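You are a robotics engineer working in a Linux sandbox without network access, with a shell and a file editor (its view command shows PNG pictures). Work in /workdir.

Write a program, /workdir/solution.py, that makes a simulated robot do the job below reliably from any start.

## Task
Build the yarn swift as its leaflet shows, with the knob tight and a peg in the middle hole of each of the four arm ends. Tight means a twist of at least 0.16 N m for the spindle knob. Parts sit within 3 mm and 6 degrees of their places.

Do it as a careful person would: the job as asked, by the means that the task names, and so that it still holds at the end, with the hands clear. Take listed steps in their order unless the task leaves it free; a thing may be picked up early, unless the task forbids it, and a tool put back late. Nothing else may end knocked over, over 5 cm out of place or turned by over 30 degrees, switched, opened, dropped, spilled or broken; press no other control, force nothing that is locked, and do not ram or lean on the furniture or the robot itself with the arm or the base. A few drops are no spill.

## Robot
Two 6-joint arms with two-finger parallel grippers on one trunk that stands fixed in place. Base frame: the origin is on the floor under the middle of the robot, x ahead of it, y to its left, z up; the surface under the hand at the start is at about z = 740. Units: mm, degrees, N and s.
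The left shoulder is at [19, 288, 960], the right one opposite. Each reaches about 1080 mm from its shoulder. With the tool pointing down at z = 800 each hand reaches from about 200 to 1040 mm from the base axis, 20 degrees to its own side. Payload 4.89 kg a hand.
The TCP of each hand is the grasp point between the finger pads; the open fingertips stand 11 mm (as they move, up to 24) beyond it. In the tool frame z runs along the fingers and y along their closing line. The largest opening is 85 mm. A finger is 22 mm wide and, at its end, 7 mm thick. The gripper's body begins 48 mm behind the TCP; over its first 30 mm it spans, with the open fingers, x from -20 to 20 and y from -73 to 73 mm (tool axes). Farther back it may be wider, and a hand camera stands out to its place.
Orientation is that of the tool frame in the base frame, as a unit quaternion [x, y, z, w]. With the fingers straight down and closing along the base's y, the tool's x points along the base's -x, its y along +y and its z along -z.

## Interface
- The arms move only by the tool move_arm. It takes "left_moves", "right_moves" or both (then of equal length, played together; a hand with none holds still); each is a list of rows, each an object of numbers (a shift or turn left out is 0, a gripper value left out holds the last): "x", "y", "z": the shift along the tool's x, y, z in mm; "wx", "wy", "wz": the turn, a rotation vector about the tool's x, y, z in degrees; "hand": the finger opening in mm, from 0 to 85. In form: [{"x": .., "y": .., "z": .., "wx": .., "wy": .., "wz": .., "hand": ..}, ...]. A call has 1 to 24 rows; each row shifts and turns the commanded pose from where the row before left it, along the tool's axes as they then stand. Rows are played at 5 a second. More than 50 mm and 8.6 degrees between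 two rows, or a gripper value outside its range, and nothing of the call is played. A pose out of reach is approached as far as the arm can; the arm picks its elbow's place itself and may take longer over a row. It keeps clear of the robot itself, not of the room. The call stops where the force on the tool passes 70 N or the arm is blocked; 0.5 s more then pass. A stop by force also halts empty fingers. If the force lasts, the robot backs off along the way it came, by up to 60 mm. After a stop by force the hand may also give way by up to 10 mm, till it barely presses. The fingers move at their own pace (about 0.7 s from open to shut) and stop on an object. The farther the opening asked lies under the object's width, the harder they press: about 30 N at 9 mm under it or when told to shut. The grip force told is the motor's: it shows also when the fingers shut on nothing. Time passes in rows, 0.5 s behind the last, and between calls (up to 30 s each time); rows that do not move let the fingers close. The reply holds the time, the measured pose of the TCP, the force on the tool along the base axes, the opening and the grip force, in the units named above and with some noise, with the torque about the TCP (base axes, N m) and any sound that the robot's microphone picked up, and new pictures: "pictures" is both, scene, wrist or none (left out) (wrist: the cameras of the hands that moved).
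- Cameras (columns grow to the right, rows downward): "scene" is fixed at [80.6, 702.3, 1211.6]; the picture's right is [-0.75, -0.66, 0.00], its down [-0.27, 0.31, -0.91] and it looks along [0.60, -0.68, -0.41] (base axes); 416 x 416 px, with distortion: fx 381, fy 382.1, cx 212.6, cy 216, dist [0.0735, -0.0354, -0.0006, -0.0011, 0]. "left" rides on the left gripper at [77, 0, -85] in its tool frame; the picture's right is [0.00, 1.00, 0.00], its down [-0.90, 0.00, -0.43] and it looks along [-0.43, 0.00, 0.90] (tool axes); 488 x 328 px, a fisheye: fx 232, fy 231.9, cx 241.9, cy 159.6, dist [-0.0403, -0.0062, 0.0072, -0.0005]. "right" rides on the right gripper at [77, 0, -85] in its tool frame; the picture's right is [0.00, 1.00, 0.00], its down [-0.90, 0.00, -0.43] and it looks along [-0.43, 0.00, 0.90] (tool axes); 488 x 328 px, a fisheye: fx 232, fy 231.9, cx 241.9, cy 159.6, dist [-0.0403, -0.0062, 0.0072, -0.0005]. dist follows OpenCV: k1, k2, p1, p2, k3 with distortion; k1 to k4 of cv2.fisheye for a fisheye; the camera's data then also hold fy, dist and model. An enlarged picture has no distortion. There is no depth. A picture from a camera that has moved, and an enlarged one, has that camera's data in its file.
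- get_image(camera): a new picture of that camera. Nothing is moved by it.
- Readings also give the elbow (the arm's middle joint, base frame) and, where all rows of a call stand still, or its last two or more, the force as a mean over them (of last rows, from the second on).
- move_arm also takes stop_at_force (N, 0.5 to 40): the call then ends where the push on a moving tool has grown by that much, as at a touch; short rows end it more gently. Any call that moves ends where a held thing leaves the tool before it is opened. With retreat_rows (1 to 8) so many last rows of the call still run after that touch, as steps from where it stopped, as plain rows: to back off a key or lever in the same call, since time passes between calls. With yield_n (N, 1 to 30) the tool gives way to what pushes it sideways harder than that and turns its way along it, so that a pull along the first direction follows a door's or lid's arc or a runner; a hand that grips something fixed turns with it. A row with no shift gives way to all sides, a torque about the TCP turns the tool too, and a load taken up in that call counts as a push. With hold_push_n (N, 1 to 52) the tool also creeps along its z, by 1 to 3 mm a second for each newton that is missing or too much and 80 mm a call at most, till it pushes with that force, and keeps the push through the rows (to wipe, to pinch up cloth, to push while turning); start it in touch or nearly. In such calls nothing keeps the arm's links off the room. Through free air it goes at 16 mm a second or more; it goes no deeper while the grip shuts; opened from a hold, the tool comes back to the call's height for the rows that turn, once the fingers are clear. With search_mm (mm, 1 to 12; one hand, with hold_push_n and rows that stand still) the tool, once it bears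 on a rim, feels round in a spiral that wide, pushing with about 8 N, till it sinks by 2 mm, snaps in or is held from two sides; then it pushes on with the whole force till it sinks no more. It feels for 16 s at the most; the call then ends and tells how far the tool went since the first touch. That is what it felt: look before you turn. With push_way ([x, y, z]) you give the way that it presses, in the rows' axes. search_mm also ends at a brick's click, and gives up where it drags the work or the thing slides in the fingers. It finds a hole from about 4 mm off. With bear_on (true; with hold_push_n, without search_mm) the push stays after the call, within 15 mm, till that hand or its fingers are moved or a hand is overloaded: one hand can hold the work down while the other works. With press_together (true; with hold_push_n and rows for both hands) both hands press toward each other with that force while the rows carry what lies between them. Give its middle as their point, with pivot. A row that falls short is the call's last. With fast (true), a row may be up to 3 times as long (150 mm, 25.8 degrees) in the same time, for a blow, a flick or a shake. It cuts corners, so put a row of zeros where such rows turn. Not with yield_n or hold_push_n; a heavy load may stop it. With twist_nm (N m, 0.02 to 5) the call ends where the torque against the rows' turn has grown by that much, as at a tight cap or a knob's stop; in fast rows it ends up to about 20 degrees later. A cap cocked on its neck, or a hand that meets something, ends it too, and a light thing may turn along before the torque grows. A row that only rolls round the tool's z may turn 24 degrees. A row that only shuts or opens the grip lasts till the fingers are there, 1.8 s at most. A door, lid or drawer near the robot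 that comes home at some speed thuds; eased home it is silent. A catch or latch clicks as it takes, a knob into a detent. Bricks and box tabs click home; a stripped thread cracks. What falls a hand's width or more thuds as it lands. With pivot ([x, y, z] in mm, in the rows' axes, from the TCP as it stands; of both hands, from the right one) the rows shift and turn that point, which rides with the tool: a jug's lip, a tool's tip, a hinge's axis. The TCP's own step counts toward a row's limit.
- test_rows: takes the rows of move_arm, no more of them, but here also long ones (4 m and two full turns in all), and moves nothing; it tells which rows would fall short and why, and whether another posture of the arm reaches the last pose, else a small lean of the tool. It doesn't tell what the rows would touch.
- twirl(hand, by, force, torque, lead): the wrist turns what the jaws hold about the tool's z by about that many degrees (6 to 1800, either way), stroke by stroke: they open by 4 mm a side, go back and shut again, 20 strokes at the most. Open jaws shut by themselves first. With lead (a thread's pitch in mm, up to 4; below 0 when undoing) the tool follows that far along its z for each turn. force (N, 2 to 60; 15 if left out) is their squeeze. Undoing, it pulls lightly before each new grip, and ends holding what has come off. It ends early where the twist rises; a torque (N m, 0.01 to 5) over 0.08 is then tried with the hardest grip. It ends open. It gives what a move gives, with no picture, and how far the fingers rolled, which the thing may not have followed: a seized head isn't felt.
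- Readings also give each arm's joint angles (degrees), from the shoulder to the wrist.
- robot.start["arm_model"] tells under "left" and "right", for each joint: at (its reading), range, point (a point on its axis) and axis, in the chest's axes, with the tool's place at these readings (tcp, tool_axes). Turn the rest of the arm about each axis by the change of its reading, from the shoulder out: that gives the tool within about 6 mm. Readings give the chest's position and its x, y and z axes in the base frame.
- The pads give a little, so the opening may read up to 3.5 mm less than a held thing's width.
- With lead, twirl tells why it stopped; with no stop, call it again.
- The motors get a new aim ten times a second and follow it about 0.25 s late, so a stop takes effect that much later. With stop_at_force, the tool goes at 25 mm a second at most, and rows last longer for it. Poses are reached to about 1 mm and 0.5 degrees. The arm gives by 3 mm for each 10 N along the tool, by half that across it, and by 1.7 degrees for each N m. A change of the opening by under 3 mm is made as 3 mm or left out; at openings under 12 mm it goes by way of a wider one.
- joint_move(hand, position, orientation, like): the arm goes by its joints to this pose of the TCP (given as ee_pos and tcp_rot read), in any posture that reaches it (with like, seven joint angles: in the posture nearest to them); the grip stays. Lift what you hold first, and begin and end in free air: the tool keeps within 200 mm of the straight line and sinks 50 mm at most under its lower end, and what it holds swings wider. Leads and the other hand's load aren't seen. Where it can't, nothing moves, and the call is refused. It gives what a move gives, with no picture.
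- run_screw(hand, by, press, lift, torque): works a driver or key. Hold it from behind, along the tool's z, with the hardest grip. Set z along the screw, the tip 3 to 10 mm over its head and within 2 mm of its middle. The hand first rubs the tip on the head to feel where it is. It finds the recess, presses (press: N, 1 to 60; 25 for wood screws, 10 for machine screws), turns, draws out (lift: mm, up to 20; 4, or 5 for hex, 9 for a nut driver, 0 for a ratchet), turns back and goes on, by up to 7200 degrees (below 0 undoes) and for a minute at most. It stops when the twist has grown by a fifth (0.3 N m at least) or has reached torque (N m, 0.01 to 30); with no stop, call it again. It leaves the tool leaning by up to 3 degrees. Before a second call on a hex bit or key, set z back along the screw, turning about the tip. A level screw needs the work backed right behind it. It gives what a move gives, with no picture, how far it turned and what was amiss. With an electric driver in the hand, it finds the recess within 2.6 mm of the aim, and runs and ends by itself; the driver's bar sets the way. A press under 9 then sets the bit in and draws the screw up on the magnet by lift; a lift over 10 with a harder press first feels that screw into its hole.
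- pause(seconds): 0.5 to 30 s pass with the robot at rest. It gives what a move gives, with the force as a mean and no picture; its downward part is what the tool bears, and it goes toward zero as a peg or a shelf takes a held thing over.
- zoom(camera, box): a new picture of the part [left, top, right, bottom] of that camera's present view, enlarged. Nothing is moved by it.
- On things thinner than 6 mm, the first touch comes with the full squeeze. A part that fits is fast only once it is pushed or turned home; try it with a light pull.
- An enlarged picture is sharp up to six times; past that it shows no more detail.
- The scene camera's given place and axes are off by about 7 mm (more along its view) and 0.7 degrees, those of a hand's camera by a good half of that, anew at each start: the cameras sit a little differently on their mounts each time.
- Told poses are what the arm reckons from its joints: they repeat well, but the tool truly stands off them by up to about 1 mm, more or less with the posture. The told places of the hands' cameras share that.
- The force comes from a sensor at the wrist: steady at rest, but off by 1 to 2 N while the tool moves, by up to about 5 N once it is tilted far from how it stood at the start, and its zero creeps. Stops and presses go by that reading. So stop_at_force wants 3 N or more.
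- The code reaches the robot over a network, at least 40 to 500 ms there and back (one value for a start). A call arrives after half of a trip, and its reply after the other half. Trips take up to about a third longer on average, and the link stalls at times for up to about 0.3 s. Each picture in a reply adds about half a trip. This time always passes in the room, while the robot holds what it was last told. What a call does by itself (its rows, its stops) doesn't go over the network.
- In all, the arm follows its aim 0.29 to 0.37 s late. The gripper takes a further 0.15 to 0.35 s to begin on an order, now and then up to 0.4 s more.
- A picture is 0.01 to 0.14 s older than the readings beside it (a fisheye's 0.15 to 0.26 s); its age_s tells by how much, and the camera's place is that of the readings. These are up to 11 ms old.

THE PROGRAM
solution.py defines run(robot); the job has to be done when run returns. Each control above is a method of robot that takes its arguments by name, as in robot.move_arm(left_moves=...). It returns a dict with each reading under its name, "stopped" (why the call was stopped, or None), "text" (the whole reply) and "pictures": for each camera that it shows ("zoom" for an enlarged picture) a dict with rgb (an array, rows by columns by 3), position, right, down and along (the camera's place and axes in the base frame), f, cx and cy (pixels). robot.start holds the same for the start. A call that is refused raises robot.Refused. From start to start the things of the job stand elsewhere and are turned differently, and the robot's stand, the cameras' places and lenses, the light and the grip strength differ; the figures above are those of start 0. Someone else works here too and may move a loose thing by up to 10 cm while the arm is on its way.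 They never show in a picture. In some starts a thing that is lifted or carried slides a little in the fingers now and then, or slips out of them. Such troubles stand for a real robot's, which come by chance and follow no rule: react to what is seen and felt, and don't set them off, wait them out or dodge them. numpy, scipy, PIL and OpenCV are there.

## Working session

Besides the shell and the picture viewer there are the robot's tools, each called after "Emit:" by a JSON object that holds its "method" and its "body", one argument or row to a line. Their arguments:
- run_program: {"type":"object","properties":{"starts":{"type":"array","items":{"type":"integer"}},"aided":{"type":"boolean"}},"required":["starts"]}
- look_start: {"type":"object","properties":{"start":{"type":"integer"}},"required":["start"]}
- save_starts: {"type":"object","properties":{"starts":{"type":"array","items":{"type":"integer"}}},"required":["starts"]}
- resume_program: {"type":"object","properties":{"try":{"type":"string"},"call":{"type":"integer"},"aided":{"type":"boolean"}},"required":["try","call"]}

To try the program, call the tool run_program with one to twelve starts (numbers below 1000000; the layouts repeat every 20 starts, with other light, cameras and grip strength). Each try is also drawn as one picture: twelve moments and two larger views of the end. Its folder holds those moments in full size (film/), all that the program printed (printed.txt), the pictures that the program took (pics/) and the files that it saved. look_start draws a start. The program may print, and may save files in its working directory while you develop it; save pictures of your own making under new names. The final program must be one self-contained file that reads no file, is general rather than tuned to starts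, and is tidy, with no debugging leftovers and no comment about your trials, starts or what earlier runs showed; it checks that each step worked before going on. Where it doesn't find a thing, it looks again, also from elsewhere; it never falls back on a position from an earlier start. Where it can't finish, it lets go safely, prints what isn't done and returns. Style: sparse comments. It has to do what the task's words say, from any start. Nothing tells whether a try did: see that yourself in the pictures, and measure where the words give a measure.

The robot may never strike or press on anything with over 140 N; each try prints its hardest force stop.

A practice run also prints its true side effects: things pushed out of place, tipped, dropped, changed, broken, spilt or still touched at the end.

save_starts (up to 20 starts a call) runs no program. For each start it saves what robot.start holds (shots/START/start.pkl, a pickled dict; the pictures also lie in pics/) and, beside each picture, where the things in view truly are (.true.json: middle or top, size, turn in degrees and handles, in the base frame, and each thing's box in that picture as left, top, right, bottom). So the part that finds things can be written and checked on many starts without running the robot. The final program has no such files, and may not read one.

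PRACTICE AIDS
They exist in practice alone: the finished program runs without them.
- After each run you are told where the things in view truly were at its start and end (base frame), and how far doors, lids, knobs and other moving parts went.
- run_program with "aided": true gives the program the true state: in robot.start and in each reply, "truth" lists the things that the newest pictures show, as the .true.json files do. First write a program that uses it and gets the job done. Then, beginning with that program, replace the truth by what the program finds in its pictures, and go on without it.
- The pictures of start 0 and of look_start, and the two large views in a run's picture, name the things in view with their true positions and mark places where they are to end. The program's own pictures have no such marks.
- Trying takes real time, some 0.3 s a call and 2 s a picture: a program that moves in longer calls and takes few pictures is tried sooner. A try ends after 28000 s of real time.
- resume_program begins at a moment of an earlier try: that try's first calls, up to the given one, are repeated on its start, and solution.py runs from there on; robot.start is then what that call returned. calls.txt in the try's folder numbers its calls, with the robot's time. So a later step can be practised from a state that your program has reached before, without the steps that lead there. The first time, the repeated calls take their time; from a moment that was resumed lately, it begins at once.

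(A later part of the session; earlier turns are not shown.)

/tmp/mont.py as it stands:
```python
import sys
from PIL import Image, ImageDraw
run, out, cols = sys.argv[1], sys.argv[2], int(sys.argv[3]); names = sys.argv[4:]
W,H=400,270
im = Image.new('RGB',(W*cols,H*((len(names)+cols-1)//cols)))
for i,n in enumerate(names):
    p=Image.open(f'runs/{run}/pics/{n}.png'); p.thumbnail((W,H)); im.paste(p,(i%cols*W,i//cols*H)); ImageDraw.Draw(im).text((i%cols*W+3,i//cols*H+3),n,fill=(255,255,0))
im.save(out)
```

Emit:
{"method": "run_program", "body": {
  "starts": [170,171,172,173,174,175,176,177,178,179]
}}

```text
start 170: the program ran to its end; ended at 786 s after 486 calls; force stops 0; side effects: none; picture: runs/064_start170/film.png
truly, at the start (base frame, mm): spindle foot middle [715.0, -30.0, 790.0], turned -94.0 degrees; cross foot middle [711.0, 299.0, 760.0], turned -104.0 degrees; bearing collar middle [573.0, 268.0, 766.0], turned 87.0 degrees; pale swift arm middle [520.0, 190.0, 759.0], turned -89.0 degrees; dark swift arm middle [590.0, -194.0, 759.0], turned -89.0 degrees; swift peg middle [686.0, -271.0, 810.0], turned -89.0 degrees; swift peg middle [687.0, -331.0, 810.0], turned -89.0 degrees; swift peg middle [746.0, -270.0, 810.0], turned -89.0 degrees; swift peg middle [747.0, -330.0, 810.0], turned -89.0 degrees; spindle knob middle [669.0, -197.0, 764.0], turned -89.0 degrees; swift board middle [659.0, 3.0, 753.0], turned -89.0 degrees; yellow baby jumper middle [972.0, -259.0, 769.0], its own corners (two of the hem, then the upper outer ends) [[931.0, -188.0, 746.0], [1038.0, -370.0, 749.0], [1023.0, -230.0, 748.0], [1015.0, -231.0, 745.0]], the middle of its top edge [1009.0, -202.0, 759.0], 21% lying open; finishing basket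 middle [975.0, -275.0, 780.0], turned -90.0 degrees; swift leaflet middle [969.0, 131.0, 873.0], turned -89.0 degrees
truly, at the end (base frame, mm): spindle foot middle [641.0, 103.0, 790.0], turned -63.0 degrees; cross foot middle [641.0, 104.0, 760.0], turned -153.0 degrees; bearing collar middle [641.0, 104.0, 784.0], turned 101.0 degrees; pale swift arm middle [641.0, 103.0, 807.0], turned 117.0 degrees; dark swift arm middle [641.0, 103.0, 807.0], turned 27.0 degrees; swift peg middle [577.0, 232.0, 859.0], turned 57.0 degrees; swift peg middle [769.0, 167.0, 859.0], turned 161.0 degrees; swift peg middle [513.0, 39.0, 859.0], turned -64.0 degrees; swift peg middle [705.0, -25.0, 859.0], turned 162.0 degrees; spindle knob middle [641.0, 103.0, 830.0], turned -48.0 degrees
The swift is built.

start 171: the program ran to its end; ended at 940 s after 507 calls; force stops 0; side effects: none; picture: runs/064_start171/film.png
truly, at the start (base frame, mm): spindle foot middle [802.0, 38.0, 790.0], turned 70.0 degrees; cross foot middle [760.0, 346.0, 760.0], turned -104.0 degrees; bearing collar middle [660.0, 318.0, 766.0], turned -74.0 degrees; pale swift arm middle [575.0, 250.0, 759.0], turned -90.0 degrees; dark swift arm middle [636.0, -135.0, 759.0], turned -90.0 degrees; swift peg middle [730.0, -215.0, 810.0], turned -90.0 degrees; swift peg middle [730.0, -275.0, 810.0], turned -90.0 degrees; swift peg middle [790.0, -215.0, 810.0], turned -90.0 degrees; swift peg middle [790.0, -275.0, 810.0], turned -90.0 degrees; spindle knob middle [718.0, -162.0, 764.0], turned 136.0 degrees; swift board middle [710.0, 60.0, 753.0], turned -90.0 degrees; swift leaflet middle [1017.0, 169.0, 873.0], turned -86.0 degrees
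truly, at the end (base frame, mm): spindle foot middle [694.0, 52.0, 790.0], turned 124.0 degrees; cross foot middle [694.0, 52.0, 760.0], turned -146.0 degrees; bearing collar middle [695.0, 52.0, 784.0], turned -100.0 degrees; pale swift arm middle [695.0, 52.0, 807.0], turned 124.0 degrees; dark swift arm middle [695.0, 52.0, 807.0], turned 34.0 degrees; swift peg middle [813.0, 132.0, 859.0], turned 79.0 degrees; swift peg middle [613.0, 170.0, 859.0], turned 65.0 degrees; swift peg middle [577.0, -28.0, 859.0], turned -70.0 degrees; swift peg middle [775.0, -66.0, 859.0], turned 169.0 degrees; spindle knob middle [694.0, 52.0, 830.0], turned 146.0 degrees
The swift is built.

start 172: the program ran to its end; ended at 776 s after 483 calls; force stops 0; side effects: none; picture: runs/064_start172/film.png
truly, at the start (base frame, mm): spindle foot middle [798.0, 51.0, 790.0], turned -45.0 degrees; cross foot middle [801.0, 349.0, 760.0], turned -75.0 degrees; bearing collar middle [707.0, 336.0, 766.0], turned -59.0 degrees; pale swift arm middle [613.0, 240.0, 759.0], turned -90.0 degrees; dark swift arm middle [675.0, -145.0, 759.0], turned -90.0 degrees; swift peg middle [769.0, -224.0, 810.0], turned -90.0 degrees; swift peg middle [769.0, -284.0, 810.0], turned -90.0 degrees; swift peg middle [829.0, -224.0, 810.0], turned -90.0 degrees; swift peg middle [829.0, -284.0, 810.0], turned -90.0 degrees; spindle knob middle [724.0, -97.0, 764.0], turned -166.0 degrees; swift board middle [748.0, 50.0, 753.0], turned -90.0 degrees
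truly, at the end (base frame, mm): spindle foot middle [720.0, 59.0, 790.0], turned -46.0 degrees; cross foot middle [720.0, 59.0, 760.0], turned -136.0 degrees; bearing collar middle [721.0, 59.0, 784.0], turned -3.0 degrees; pale swift arm middle [721.0, 59.0, 807.0], turned 134.0 degrees; dark swift arm middle [721.0, 59.0, 807.0], turned -136.0 degrees; swift peg middle [823.0, 158.0, 859.0], turned 89.0 degrees; swift peg middle [819.0, -44.0, 859.0], turned 88.0 degrees; swift peg middle [619.0, -40.0, 859.0], turned -61.0 degrees; swift peg middle [621.0, 162.0, 859.0], turned 88.0 degrees; spindle knob middle [720.0, 59.0, 830.0], turned -143.0 degrees
The swift is built.

start 173: the program ran to its end; ended at 847 s after 512 calls; force stops 0; side effects: none; picture: runs/064_start173/film.png
truly, at the start (base frame, mm): spindle foot middle [716.0, 84.0, 790.0], turned -98.0 degrees; cross foot middle [642.0, 215.0, 760.0], turned -91.0 degrees; bearing collar middle [585.0, 277.0, 766.0], turned -85.0 degrees; pale swift arm middle [470.0, 154.0, 759.0], turned -91.0 degrees; dark swift arm middle [523.0, -232.0, 759.0], turned -91.0 degrees; swift peg middle [616.0, -314.0, 810.0], turned -91.0 degrees; swift peg middle [615.0, -374.0, 810.0], turned -91.0 degrees; swift peg middle [676.0, -315.0, 810.0], turned -91.0 degrees; swift peg middle [675.0, -375.0, 810.0], turned -91.0 degrees; spindle knob middle [587.0, -218.0, 764.0], turned 13.0 degrees; swift board middle [602.0, -39.0, 753.0], turned -91.0 degrees; yellow baby jumper middle [922.0, -309.0, 769.0], its own corners (two of the hem, then the upper outer ends) [[881.0, -238.0, 746.0], [988.0, -420.0, 749.0], [973.0, -280.0, 748.0], [965.0, -281.0, 745.0]], the middle of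 its top edge [959.0, -252.0, 759.0], 21% lying open; finishing basket middle [925.0, -325.0, 780.0], turned -90.0 degrees; swift leaflet middle [916.0, 130.0, 873.0], turned -89.0 degrees
truly, at the end (base frame, mm): spindle foot middle [588.0, -39.0, 790.0], turned -58.0 degrees; cross foot middle [588.0, -39.0, 760.0], turned 32.0 degrees; bearing collar middle [588.0, -39.0, 784.0], turned -113.0 degrees; pale swift arm middle [589.0, -39.0, 807.0], turned -57.0 degrees; dark swift arm middle [589.0, -39.0, 807.0], turned -148.0 degrees; swift peg middle [467.0, -114.0, 859.0], turned -74.0 degrees; swift peg middle [710.0, 36.0, 859.0], turned -14.0 degrees; swift peg middle [512.0, 82.0, 859.0], turned 3.0 degrees; swift peg middle [667.0, -159.0, 859.0], turned -102.0 degrees; spindle knob middle [588.0, -39.0, 830.0], turned 23.0 degrees
The swift is built.

start 174: the program ran to its end; ended at 924 s after 537 calls; force stops 0; side effects: none; picture: runs/064_start174/film.png
truly, at the start (base frame, mm): spindle foot middle [911.0, 19.0, 790.0], turned -86.0 degrees; cross foot middle [843.0, 315.0, 760.0], turned 80.0 degrees; bearing collar middle [740.0, 322.0, 766.0], turned -89.0 degrees; pale swift arm middle [629.0, 295.0, 759.0], turned -89.0 degrees; dark swift arm middle [695.0, -90.0, 759.0], turned -89.0 degrees; swift peg middle [790.0, -168.0, 810.0], turned -89.0 degrees; swift peg middle [790.0, -228.0, 810.0], turned -89.0 degrees; swift peg middle [850.0, -168.0, 810.0], turned -89.0 degrees; swift peg middle [850.0, -228.0, 810.0], turned -89.0 degrees; spindle knob middle [774.0, -94.0, 764.0], turned -89.0 degrees; swift board middle [766.0, 106.0, 753.0], turned -89.0 degrees
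truly, at the end (base frame, mm): spindle foot middle [734.0, 62.0, 790.0], turned -55.0 degrees; cross foot middle [734.0, 62.0, 760.0], turned 35.0 degrees; bearing collar middle [734.0, 62.0, 784.0], turned -128.0 degrees; pale swift arm middle [735.0, 62.0, 807.0], turned 125.0 degrees; dark swift arm middle [734.0, 62.0, 807.0], turned -145.0 degrees; swift peg middle [851.0, 145.0, 859.0], turned 80.0 degrees; swift peg middle [651.0, 179.0, 859.0], turned 66.0 degrees; swift peg middle [618.0, -20.0, 859.0], turned -69.0 degrees; swift peg middle [816.0, -55.0, 859.0], turned 170.0 degrees; spindle knob middle [734.0, 62.0, 830.0], turned -74.0 degrees
Mishap: the cross foot slipped out of the fingers
The swift is built.

start 175: the program ran to its end; ended at 828 s after 511 calls; force stops 0; side effects: none; picture: runs/064_start175/film.png
truly, at the start (base frame, mm): spindle foot middle [755.0, 170.0, 790.0], turned -43.0 degrees; cross foot middle [731.0, 424.0, 760.0], turned -88.0 degrees; bearing collar middle [652.0, 366.0, 766.0], turned 103.0 degrees; pale swift arm middle [564.0, 353.0, 759.0], turned -88.0 degrees; dark swift arm middle [638.0, -29.0, 759.0], turned -88.0 degrees; swift peg middle [735.0, -106.0, 810.0], turned -88.0 degrees; swift peg middle [737.0, -166.0, 810.0], turned -88.0 degrees; swift peg middle [795.0, -104.0, 810.0], turned -88.0 degrees; swift peg middle [797.0, -164.0, 810.0], turned -88.0 degrees; spindle knob middle [717.0, -32.0, 764.0], turned -88.0 degrees; swift board middle [705.0, 168.0, 753.0], turned -88.0 degrees; swift leaflet middle [1022.0, 305.0, 873.0], turned -92.0 degrees
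truly, at the end (base frame, mm): spindle foot middle [676.0, 123.0, 790.0], turned -57.0 degrees; cross foot middle [676.0, 123.0, 760.0], turned -147.0 degrees; bearing collar middle [676.0, 123.0, 784.0], turned 101.0 degrees; pale swift arm middle [677.0, 123.0, 807.0], turned 122.0 degrees; dark swift arm middle [677.0, 123.0, 807.0], turned -148.0 degrees; swift peg middle [797.0, 199.0, 859.0], turned 77.0 degrees; swift peg middle [599.0, 244.0, 859.0], turned 62.0 degrees; swift peg middle [556.0, 47.0, 859.0], turned -74.0 degrees; swift peg middle [753.0, 2.0, 859.0], turned 167.0 degrees; spindle knob middle [676.0, 123.0, 830.0], turned -59.0 degrees
The swift is built.

start 176: the program ran to its end; ended at 808 s after 483 calls; force stops 0; side effects: none; picture: runs/064_start176/film.png
truly, at the start (base frame, mm): spindle foot middle [703.0, 18.0, 790.0], turned -70.0 degrees; cross foot middle [656.0, 354.0, 760.0], turned -93.0 degrees; bearing collar middle [779.0, 295.0, 766.0], turned -140.0 degrees; pale swift arm middle [521.0, 234.0, 759.0], turned -89.0 degrees; dark swift arm middle [588.0, -150.0, 759.0], turned -89.0 degrees; swift peg middle [683.0, -229.0, 810.0], turned -89.0 degrees; swift peg middle [684.0, -289.0, 810.0], turned -89.0 degrees; swift peg middle [743.0, -228.0, 810.0], turned -89.0 degrees; swift peg middle [744.0, -288.0, 810.0], turned -89.0 degrees; spindle knob middle [664.0, -173.0, 764.0], turned -74.0 degrees; swift board middle [659.0, 46.0, 753.0], turned -89.0 degrees; swift leaflet middle [952.0, 201.0, 873.0], turned -90.0 degrees
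truly, at the end (base frame, mm): spindle foot middle [643.0, 127.0, 790.0], turned -150.0 degrees; cross foot middle [642.0, 127.0, 760.0], turned -60.0 degrees; bearing collar middle [643.0, 127.0, 784.0], turned -136.0 degrees; pale swift arm middle [643.0, 127.0, 807.0], turned 30.0 degrees; dark swift arm middle [643.0, 127.0, 807.0], turned 120.0 degrees; swift peg middle [571.0, 251.0, 859.0], turned 60.0 degrees; swift peg middle [767.0, 198.0, 859.0], turned 165.0 degrees; swift peg middle [519.0, 55.0, 859.0], turned -62.0 degrees; swift peg middle [714.0, 3.0, 859.0], turned 165.0 degrees; spindle knob middle [643.0, 127.0, 830.0], turned -53.0 degrees
The swift is built.

start 177: the program ran to its end; ended at 785 s after 507 calls; force stops 0; side effects: none; picture: runs/064_start177/film.png
truly, at the start (base frame, mm): spindle foot middle [774.0, -12.0, 790.0], turned 101.0 degrees; cross foot middle [770.0, 269.0, 760.0], turned 110.0 degrees; bearing collar middle [634.0, 315.0, 766.0], turned -177.0 degrees; pale swift arm middle [514.0, 199.0, 759.0], turned -90.0 degrees; dark swift arm middle [578.0, -186.0, 759.0], turned -90.0 degrees; swift peg middle [672.0, -265.0, 810.0], turned -90.0 degrees; swift peg middle [673.0, -325.0, 810.0], turned -90.0 degrees; swift peg middle [732.0, -265.0, 810.0], turned -90.0 degrees; swift peg middle [733.0, -325.0, 810.0], turned -90.0 degrees; spindle knob middle [657.0, -190.0, 764.0], turned -90.0 degrees; swift board middle [650.0, 10.0, 753.0], turned -90.0 degrees; yellow baby jumper middle [972.0, -259.0, 769.0], its own corners (two of the hem, then the upper outer ends) [[931.0, -188.0, 746.0], [1038.0, -369.0, 749.0], [1023.0, -229.0, 748.0], [1015.0, -231.0, 745.0]], the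 middle of its top edge [1009.0, -202.0, 759.0], 21% lying open; finishing basket middle [975.0, -275.0, 780.0], turned -90.0 degrees
truly, at the end (base frame, mm): spindle foot middle [635.0, 132.0, 790.0], turned 124.0 degrees; cross foot middle [635.0, 132.0, 760.0], turned -146.0 degrees; bearing collar middle [635.0, 132.0, 784.0], turned 142.0 degrees; pale swift arm middle [636.0, 132.0, 807.0], turned 124.0 degrees; dark swift arm middle [635.0, 132.0, 807.0], turned -146.0 degrees; swift peg middle [555.0, 250.0, 859.0], turned 64.0 degrees; swift peg middle [754.0, 212.0, 859.0], turned 169.0 degrees; swift peg middle [516.0, 52.0, 859.0], turned -55.0 degrees; swift peg middle [715.0, 13.0, 859.0], turned 170.0 degrees; spindle knob middle [635.0, 132.0, 830.0], turned -65.0 degrees
The swift is built.

start 178: the program ran to its end; ended at 933 s after 591 calls; force stops 0; side effects: none; picture: runs/064_start178/film.png
truly, at the start (base frame, mm): spindle foot middle [724.0, 83.0, 790.0], turned -120.0 degrees; cross foot middle [690.0, 365.0, 760.0], turned -91.0 degrees; bearing collar middle [758.0, 366.0, 766.0], turned 41.0 degrees; pale swift arm middle [518.0, 304.0, 759.0], turned -91.0 degrees; dark swift arm middle [570.0, -82.0, 759.0], turned -91.0 degrees; swift peg middle [663.0, -164.0, 810.0], turned -91.0 degrees; swift peg middle [661.0, -224.0, 810.0], turned -91.0 degrees; swift peg middle [723.0, -166.0, 810.0], turned -91.0 degrees; swift peg middle [721.0, -226.0, 810.0], turned -91.0 degrees; spindle knob middle [661.0, -106.0, 764.0], turned -81.0 degrees; swift board middle [649.0, 111.0, 753.0], turned -91.0 degrees; swift leaflet middle [979.0, 254.0, 873.0], turned -89.0 degrees
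truly, at the end (base frame, mm): spindle foot middle [632.0, 88.0, 790.0], turned -56.0 degrees; cross foot middle [632.0, 89.0, 760.0], turned -146.0 degrees; bearing collar middle [632.0, 89.0, 784.0], turned 13.0 degrees; pale swift arm middle [632.0, 88.0, 807.0], turned -54.0 degrees; dark swift arm middle [632.0, 88.0, 807.0], turned -144.0 degrees; swift peg middle [516.0, 5.0, 859.0], turned -99.0 degrees; swift peg middle [716.0, -28.0, 859.0], turned -113.0 degrees; swift peg middle [749.0, 172.0, 858.0], turned -56.0 degrees; swift peg middle [549.0, 204.0, 859.0], turned -9.0 degrees; spindle knob middle [632.0, 88.0, 830.0], turned -69.0 degrees
Mishap: the spindle foot is not where it should be
Mishap: the spindle foot has slid too far in the fingers
Mishap: the cross foot is not where it should be
The swift is built.

start 179: the program ran to its end; ended at 945 s after 539 calls; force stops 0; side effects: none; picture: runs/064_start179/film.png
truly, at the start (base frame, mm): spindle foot middle [670.0, 169.0, 790.0], turned -100.0 degrees; cross foot middle [618.0, 389.0, 760.0], turned -19.0 degrees; bearing collar middle [507.0, 261.0, 766.0], turned 25.0 degrees; pale swift arm middle [440.0, 77.0, 759.0], turned -88.0 degrees; dark swift arm middle [531.0, -152.0, 759.0], turned -88.0 degrees; swift peg middle [627.0, -229.0, 810.0], turned -88.0 degrees; swift peg middle [629.0, -289.0, 810.0], turned -88.0 degrees; swift peg middle [687.0, -227.0, 810.0], turned -88.0 degrees; swift peg middle [689.0, -287.0, 810.0], turned -88.0 degrees; spindle knob middle [590.0, -154.0, 764.0], turned -54.0 degrees; swift leaflet middle [909.0, 197.0, 873.0], turned -93.0 degrees; swift board middle [599.0, 45.0, 753.0], turned -88.0 degrees
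truly, at the end (base frame, mm): spindle foot middle [564.0, 188.0, 790.0], turned -133.0 degrees; cross foot middle [563.0, 188.0, 760.0], turned -43.0 degrees; bearing collar middle [564.0, 188.0, 784.0], turned -20.0 degrees; pale swift arm middle [564.0, 188.0, 807.0], turned -134.0 degrees; dark swift arm middle [564.0, 188.0, 807.0], turned 136.0 degrees; swift peg middle [663.0, 291.0, 859.0], turned 91.0 degrees; swift peg middle [461.0, 287.0, 859.0], turned 91.0 degrees; swift peg middle [465.0, 86.0, 859.0], turned -59.0 degrees; swift peg middle [666.0, 89.0, 859.0], turned -179.0 degrees; spindle knob middle [564.0, 188.0, 830.0], turned -18.0 degrees
Mishap: the right camera could not be calibrated
Mishap: the right camera could not be calibrated
The swift is built.
```

```bash
cd /workdir; ls runs/064_start179/pics | grep png | head -48 | tr '\n' ' ' | sed 's/.png//g'; python3 /tmp/mont.py 064_start179 /tmp/a.png 6 $(ls runs/064_start179/pics | grep zoom.png | sed 's/.png//' | sed -n '3,14p;17,22p;25,30p'); grep -h "^ *[0-9]* mount" runs/06[123]*/notes.txt | awk '{print $(NF-1), $NF}' | sort -k2 -n | awk '{printf "%s/%s ", $1, $2}'
```

```text
000_left 000_right 000_scene 003_left 004_right 005_zoom 007_zoom 011_zoom 013_zoom 016_zoom 018_zoom 021_zoom 023_zoom 027_zoom 030_zoom 032_zoom 035_zoom 037_zoom 040_zoom 046_left 047_right 048_zoom 050_zoom 054_zoom 056_zoom 059_zoom 061_zoom 064_zoom 066_zoom 073_left 074_right 075_zoom 076_zoom 080_zoom 082_zoom 085_zoom 087_zoom 089_zoom 092_zoom 096_left 097_right 098_zoom 099_zoom 100_zoom 101_zoom 103_zoom 104_zoom 105_zoom 18/0.04 18/0.05 18/0.05 18/0.05 15/0.06 18/0.06 18/0.06 18/0.06 18/0.06 18/0.06 18/0.07 18/0.07 18/0.07 18/0.07 18/0.07 18/0.07 18/0.07 18/0.08 18/0.08 18/0.08 18/0.08 18/0.08 18/0.08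 18/0.08 18/0.09 18/0.09 18/0.09 18/0.09 18/0.09 18/0.09 18/0.09 18/0.09 18/0.09 18/0.09 18/0.10 18/0.10 18/0.10 18/0.10 18/0.10 18/0.10 18/0.10 18/0.11 18/0.11 18/0.11 18/0.11 18/0.11 18/0.11 18/0.11 18/0.11 18/0.11 18/0.11 18/0.11 18/0.11 18/0.11 18/0.12 18/0.12 18/0.12 18/0.13 18/0.13 18/0.14 18/0.14 18/0.14 18/0.14 18/0.15 18/0.17 18/0.17 18/0.19 18/0.21 
```

View /tmp/a.png

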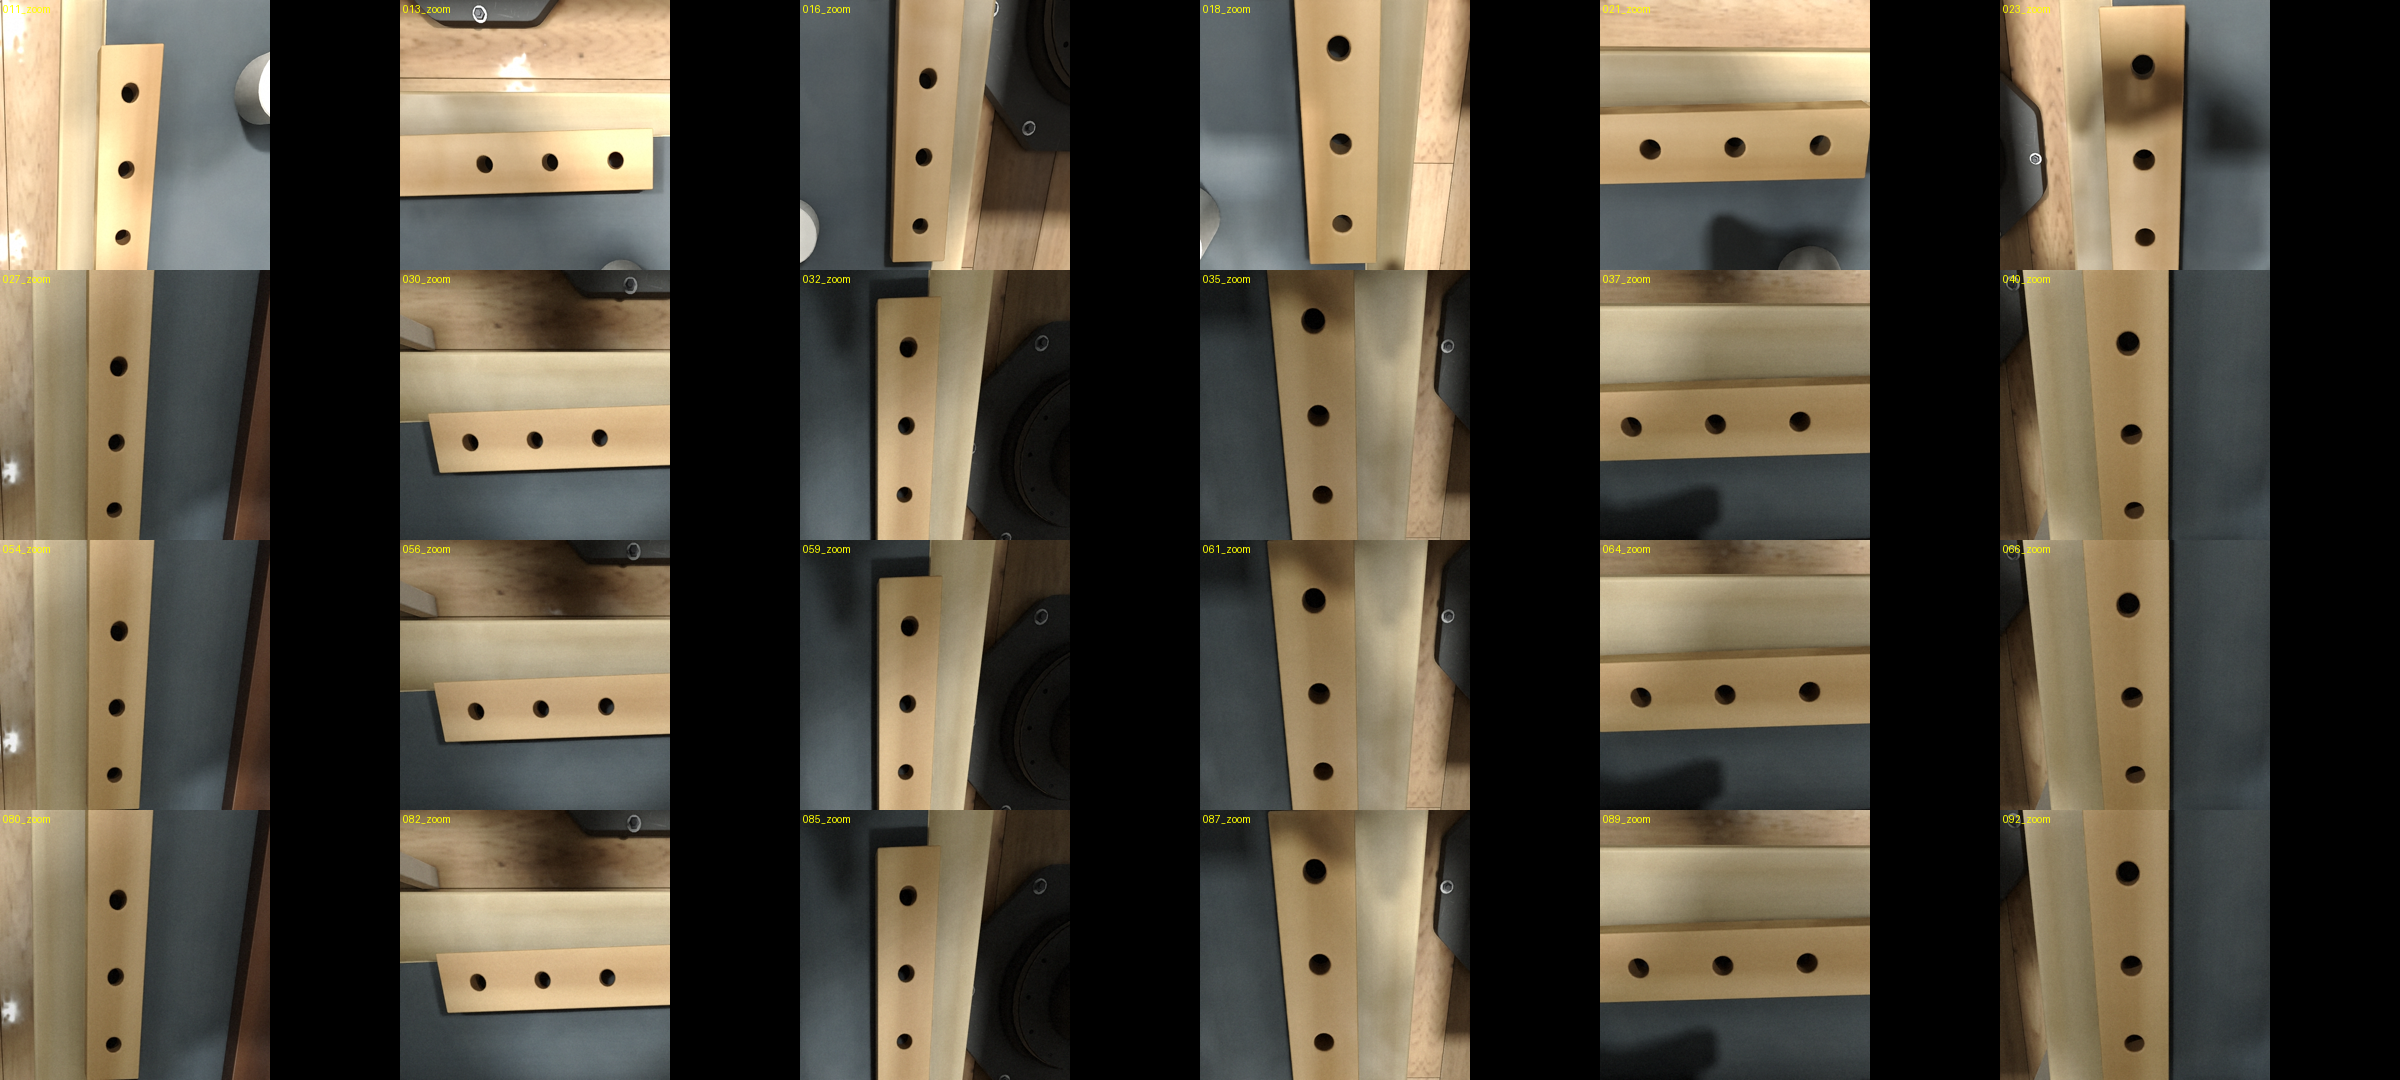

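```bash
cd /workdir && ls && cmp solution.py dev/final_064.py && wc -l solution.py && grep -n "def calibrate_mount" -A75 src/e_find.py
```

```text
__pycache__
dev
layouts.txt
m.png
m_left.png
m_right.png
m_scene.png
pics
runs
shots
solution.py
src
start0
1648 solution.py
52:def calibrate_mount(views, arm, holes):
53-    """The error of a camera's mount, from pictures of an arm's holes taken all round. None if they disagree."""
54-    sights = []
55-    for view in views:
56-        seen, _ = fit(arm, [view], (12, 12, 6, 0, 0, 2))
57-        for hole in holes:
58-            rim, share = fit(Thing('hole', seen.pose @ shift(*hole)), [view], (1, 1, 8, 0, 0, 0))
59-            if share > 0.6:
60-                sights.append((view, hole, view.project(rim.place), norm(rim.place - view.eye) / view.picture['f']))
61-    if len(sights) < 2.3 * len(views):
62-        return None
63-
64-    def misses(guess):
65-        pose = arm.pose @ level(*guess[6:8], 0, guess[8])
66-        seen = [(view.correct(guess[:6]).project(apply(pose, hole)) - uv) * size for view, hole, uv, size in sights]
67-        return np.concatenate([*seen, guess[:6] * [0.02, 0.02, 0.02, 0.15, 0.15, 0.15]])
68-    best = least_squares(misses, np.zeros(9), loss='soft_l1', f_scale=0.1)
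69-    note('mount', best.x, len(sights), best.fun.std())  #dev
70-    return best.x[:6] if np.percentile(np.abs(best.fun), 90) < 0.4 else None
```

```bash
cd /workdir && grep -n "def calibrate" -A60 src/f_bench.py; cat runs/064_start179/printed.txt | head -40
```

```text
429:    def calibrate(self, hand):
430-        arm = self.part('pale arm')
431-        arm = arm.at(level(*arm.place[:2], MAT_Z, yaw_of(arm.pose)))
432-        end = np.sign(arm.pose[1, 0]) * hand.sign
433-        holes = np.array([(end * x, 0, 16) for x in ARM_HOLES[-3:]], float)
434-        self.give_way_to(hand)
435-        views = []
436-        for yaw, back in ((-90, (70, 40, 162)), (0, (70, -40, 162)), (90, (70, 40, 162)),
437-                          (90, (30, 0, 75)), (0, (30, 0, 75)), (-90, (30, 0, 75))):
438-            self.travel(hand, level(*apply(arm.pose, holes[1]), yaw) @ DOWN @ shift(*-np.array(back)))
439-            views.append(hand.zoom(apply(arm.pose, holes), 20))
440-        mount = calibrate_mount(views, arm, holes)
441-        if mount is None:
442-            raise Trouble(f'the {hand.side} camera could not be calibrated')
443-        hand.mount, hand.calibrated = mount, True
444-
445-
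446-class Planner(Lookout):
447-    """Chooses places, hands and grips."""
448-
449-    def places(self, xs, ys, yaws=(0,)):
450-        """Poses on a grid on the mat."""
451-        shifts = np.array([shift(x, y) for x, y in product(xs, ys)])
452-        return (self.mat @ shifts[:, None] @ [turn(Z, yaw) for yaw in yaws]).reshape(-1, 4, 4)
453-
454-    def at(self, base):
455-        """How things would stand with the swift there."""
456-        trial = copy(self)
457-        trial.base = base
458-        return trial
459-
460-    def choose(self, thing, goals, others):
461-        """The cheapest way to move a part to one of the goals, or None. After setbacks other ways get a chance."""
462-        starts, (poses, costs) = alike(thing.kind, thing.pose), grips(thing.kind, thing.fallen)
463-        ends, count = np.array([*starts, *goals])[:, None] @ poses, len(starts)
464-        fingers = gripper(WIDTHS[thing.kind] + 14).surface
465-        gaps = clearance(fingers, ends, others)
466-        barred = (gaps < 2.5 - 0.7 * self.variety) | awkward(ends, fingers)
467-        ways = []
468-        for hand in self.hands:
469-            stretch, roll = hand.posture(shift(z=HOVER) @ ends)
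470-            cost = over(12, gaps)**2 / 12 + over(stretch, 750) / 40 + (roll / 150)**2
471-            cost += self.random.random(cost.shape) * self.variety
472-            cost[barred | (stretch > REACH) | (np.abs(roll) > ROLL)] = np.inf
473-            cost = costs + (cost + stretch / 800)[:count, None] + cost[count:]
474-            cost += np.abs(roll[:count, None] - roll[count:]) / 300
475-            start, goal, grip = np.unravel_index(cost.argmin(), cost.shape)
476-            if cost.min() < np.inf:
477-                ways.append(Way(cost.min(), hand, thing.at(starts[start]), poses[grip], goals[goal]))
478-        return cheapest(ways)
479-
480-    def spare_spots(self, thing):
481-        """Free places, the best first, where a part is out of the way and can be fetched again."""
482-        kind, others = thing.kind, self.things(but=thing)
483-        if kind == 'peg':
484-            yield from (T for T in self.stand_places() if all(norm(other.place - T[:3, 3]) > 15 for other in others))
485-            return
486-        poses = self.places(range(-156, 157, 6), range(-390, 391, 15), [0] if kind in ROUND else range(0, 180, 15))
487-        extent = np.abs(inv(self.mat) @ poses)[:, :2] @ [*SHAPES[kind].high, 1]
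488-        poses = poses[(extent < ((155, 395) if kind in ROUND else (162, 428))).all(1)]
489-        gaps = clearance(footprint(kind), poses, others)
Mishap: the right camera could not be calibrated
Mishap: the right camera could not be calibrated
The swift is built.
```

```bash
cd /workdir && sed -n 1,51p src/e_find.py && grep -n "class View" -A70 src/*.py | cut -d- -f3- | head -110 && ls runs/064_start179 && ls runs/064_start179/pics | head -30 && cat runs/064_start179/pics/027_zoom.json 2>/dev/null
```

```text
# ---------------------------------------------------------------- finding things

PALE, DARK, WHITE, BLACK = (-0.35, 1.35, -1), (1, -1.6, 0.6), (0.3, 0.3, 0.3), (0, 0, -1)
BLUE, BROWN = (-1, 0, 1), (1, 0, -1)

# colour against the surroundings, length, width, heights of the near and of the far outline
LOOKS = {
    'mat': (BLUE, 340, 820, 0, 0), 'stand': (PALE, 100, 100, 0, 16), 'pale arm': (PALE, 400, 30, 0, 16),
    'dark arm': (DARK, 400, 30, 0, 16), 'spindle foot': (PALE, 260, 40, 0, 18), 'cross foot': (PALE, 260, 40, 0, 18),
    'collar': (WHITE, 32, 32, 25, 30), 'knob': (BLACK, 34, 34, 10, 21), 'peg': (BROWN, 104, 15, 8, 11),
}
LOOKS['feet'], LOOKS['arms'] = LOOKS['spindle foot'], LOOKS['dark arm']


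def candidates(kind, views, frame, half, yaws, cell=3.0):
    """Poses on the mat, the likeliest first, where the colour changes all round the thing's outline."""
    colour, length, width, *heights = LOOKS[kind]
    grid = apply(frame, lattice(*(np.arange(-h, h, cell) for h in half)))
    layers, weights = [], 1e-12
    for view, (sign, height) in product(views, zip((1, -1), heights)):
        uv = view.project(grid + height * Z)
        slope = np.stack(np.gradient(gaussian_filter(np.log(view.sample(uv) + 6) @ colour, 1.2)), -1)
        weight = (view.shows(uv) & ~view.behind_load(uv)) / norm(grid - view.eye)**2
        facing = sign * (view.eye - grid) @ frame[:3, :2]
        layers.append((np.float32(slope * (weight / (norm(slope) + 0.03))[..., None]), np.float32(facing)))
        weights = weights + weight / 2
    if kind in ('collar', 'knob'):
        sides, yaws = [(n, [n * length / 2]) for n in ring(24)], [0]
    else:
        along = np.linspace(-0.9, 0.9, 12)[:, None]
        sides = [(n, (n + np.cross(Z, n) * along) * [length / 2, width / 2, 0]) for n in ring(4)]
    pad, (rows, columns) = int(max(length, width) / cell), grid.shape[:2]
    scores = []
    for R in (turn(Z, yaw) for yaw in yaws):
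        marks = []
        for outward, rim in sides:
            outward = np.float32(apply(R, outward)[:2])
            inward = -sum((slope @ outward) * (facing @ outward > 0) for slope, facing in layers) / weights
            inward, cells = np.pad(np.float32(inward), pad), np.rint(apply(R, rim) / cell).astype(int) + pad
            marks.append(sum(inward[i:i + rows, j:j + columns] for i, j, _ in cells) / len(rim))
        marks = np.reshape(marks, (4, -1, rows, columns)).mean(1)
        scores.append(0.7 * marks.mean(0) + 0.3 * marks.min(0))
    best, way = np.max(scores, 0), np.argmax(scores, 0)
    while best.max() > 0.15:
        spot = np.unravel_index(best.argmax(), best.shape)
        yield Thing(kind, level(*grid[spot], yaw_of(frame) + yaws[way[spot]])), best[spot]
        best[norm(grid - grid[spot]) < 25] = 0


src/b_hand.py:5:class View:
    """A picture with its camera, corrected by the error of the camera's mount."""

    def __init__(self, picture, mount=np.zeros(6), blinds=()):
        self.picture, self.blinds = picture, blinds
        self.rgb = picture['rgb'].astype(np.float32)
        self.told = np.eye(4)
        self.told[:3] = np.c_[picture['right'], picture['down'], picture['along'], picture['position']]
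        self.correct(mount)

    def correct(self, mount):
        self.pose = self.told @ nudge(mount)
        self.eye = self.pose[:3, 3]
        return self

    def project(self, points):
        pic = self.picture
        c = (np.asarray(points, float) - self.eye) @ self.pose[:3, :3]
        r = np.maximum(np.hypot(c[..., 0], c[..., 1]), 1e-9)
        k = pic.get('dist')
        if pic.get('model') == 'fisheye':
            t = np.minimum(np.arctan2(r, c[..., 2]), 1.4)
            bent = t * (1 + k[0] * t**2 + k[1] * t**4 + k[2] * t**6 + k[3] * t**8)
        else:
            bent = t = np.minimum(r / np.maximum(c[..., 2], 1e-9), 1.2 if k is not None else 20)
            if k is not None:
                bent = t * (1 + k[0] * t**2 + k[1] * t**4)
        return c[..., :2] * (bent / r)[..., None] * [pic['f'], pic.get('fy', pic['f'])] + [pic['cx'], pic['cy']]

    def shows(self, uv):
        return ((uv > 3) & (uv < np.subtract(self.rgb.shape[1::-1], 4))).all(-1)

    def sample(self, uv):
        flat = uv.reshape(len(uv), -1, 2).astype(np.float32)
        colours = cv2.remap(self.rgb, flat[..., 0], flat[..., 1], cv2.INTER_LINEAR, borderMode=cv2.BORDER_REPLICATE)
        return colours.reshape(*uv.shape[:-1], 3)

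    def behind_load(self, uv):
        cover = copy(self)
        cover.rgb = np.zeros_like(self.rgb)
        for load in self.blinds[1:]:
            cv2.fillConvexPoly(cover.rgb, cv2.convexHull(np.int32(self.project(load.surface))), 1)
        return cover.sample(uv)[..., 0] > 0


REACH, ROLL = 800, 165


class Hand:
    def __init__(self, robot, side):
        self.robot, self.side, self.sign = robot, side, 1 if side == 'left' else -1
        self.mount, self.calibrated, self.held = np.zeros(6), False, None
        self.lens = View(robot.start['pictures'][side])
        self.read(robot.start)
        self.camera = inv(self.pose) @ self.lens.told
        self.aim = self.pose

    def read(self, reply):
        def value(name):
            return np.array(reply[f'{self.side}_{name}'], float)
        self.pose = shift(*value('ee_pos'))
        self.pose[:3, :3] = Rotation.from_quat(value('tcp_rot')).as_matrix()
        self.force, self.twist, self.width = value('contact_force'), value('moment')[2], float(value('width'))
        self.stopped = reply['stopped']

    def posture(self, T):
        """How far the arm is stretched at these tool poses (817 is straight), and the angle of its last joint."""
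        T = np.asarray(T)
        wrist = T[..., :3, 3] - 242 * T[..., :3, 2] - [60, 420 * self.sign, 960]
        offset = self.sign * np.arcsin(np.minimum(1, 134 / norm(wrist[..., :2])))
        swing = np.arctan2(wrist[..., 1], wrist[..., 0]) + offset
calls.txt
film
film.png
pics
printed.txt
solution.py
000_left.json
000_left.png
000_right.json
000_right.png
000_scene.json
000_scene.png
003_left.json
003_left.png
004_right.json
004_right.png
005_zoom.json
005_zoom.png
007_zoom.json
007_zoom.png
011_zoom.json
011_zoom.png
013_zoom.json
013_zoom.png
016_zoom.json
016_zoom.png
018_zoom.json
018_zoom.png
021_zoom.json
021_zoom.png
023_zoom.json
023_zoom.png
027_zoom.json
027_zoom.png
030_zoom.json
030_zoom.png
{"position": [401.7, -57.9, 1013.5], "right": [1.0, -0.0055, -0.0017], "down": [-0.0042, -0.9033, 0.4289], "along": [-0.0039, -0.4289, -0.9033], "f": 794.1, "cx": 79.6, "cy": 635.7, "age_s": 0.222}
```

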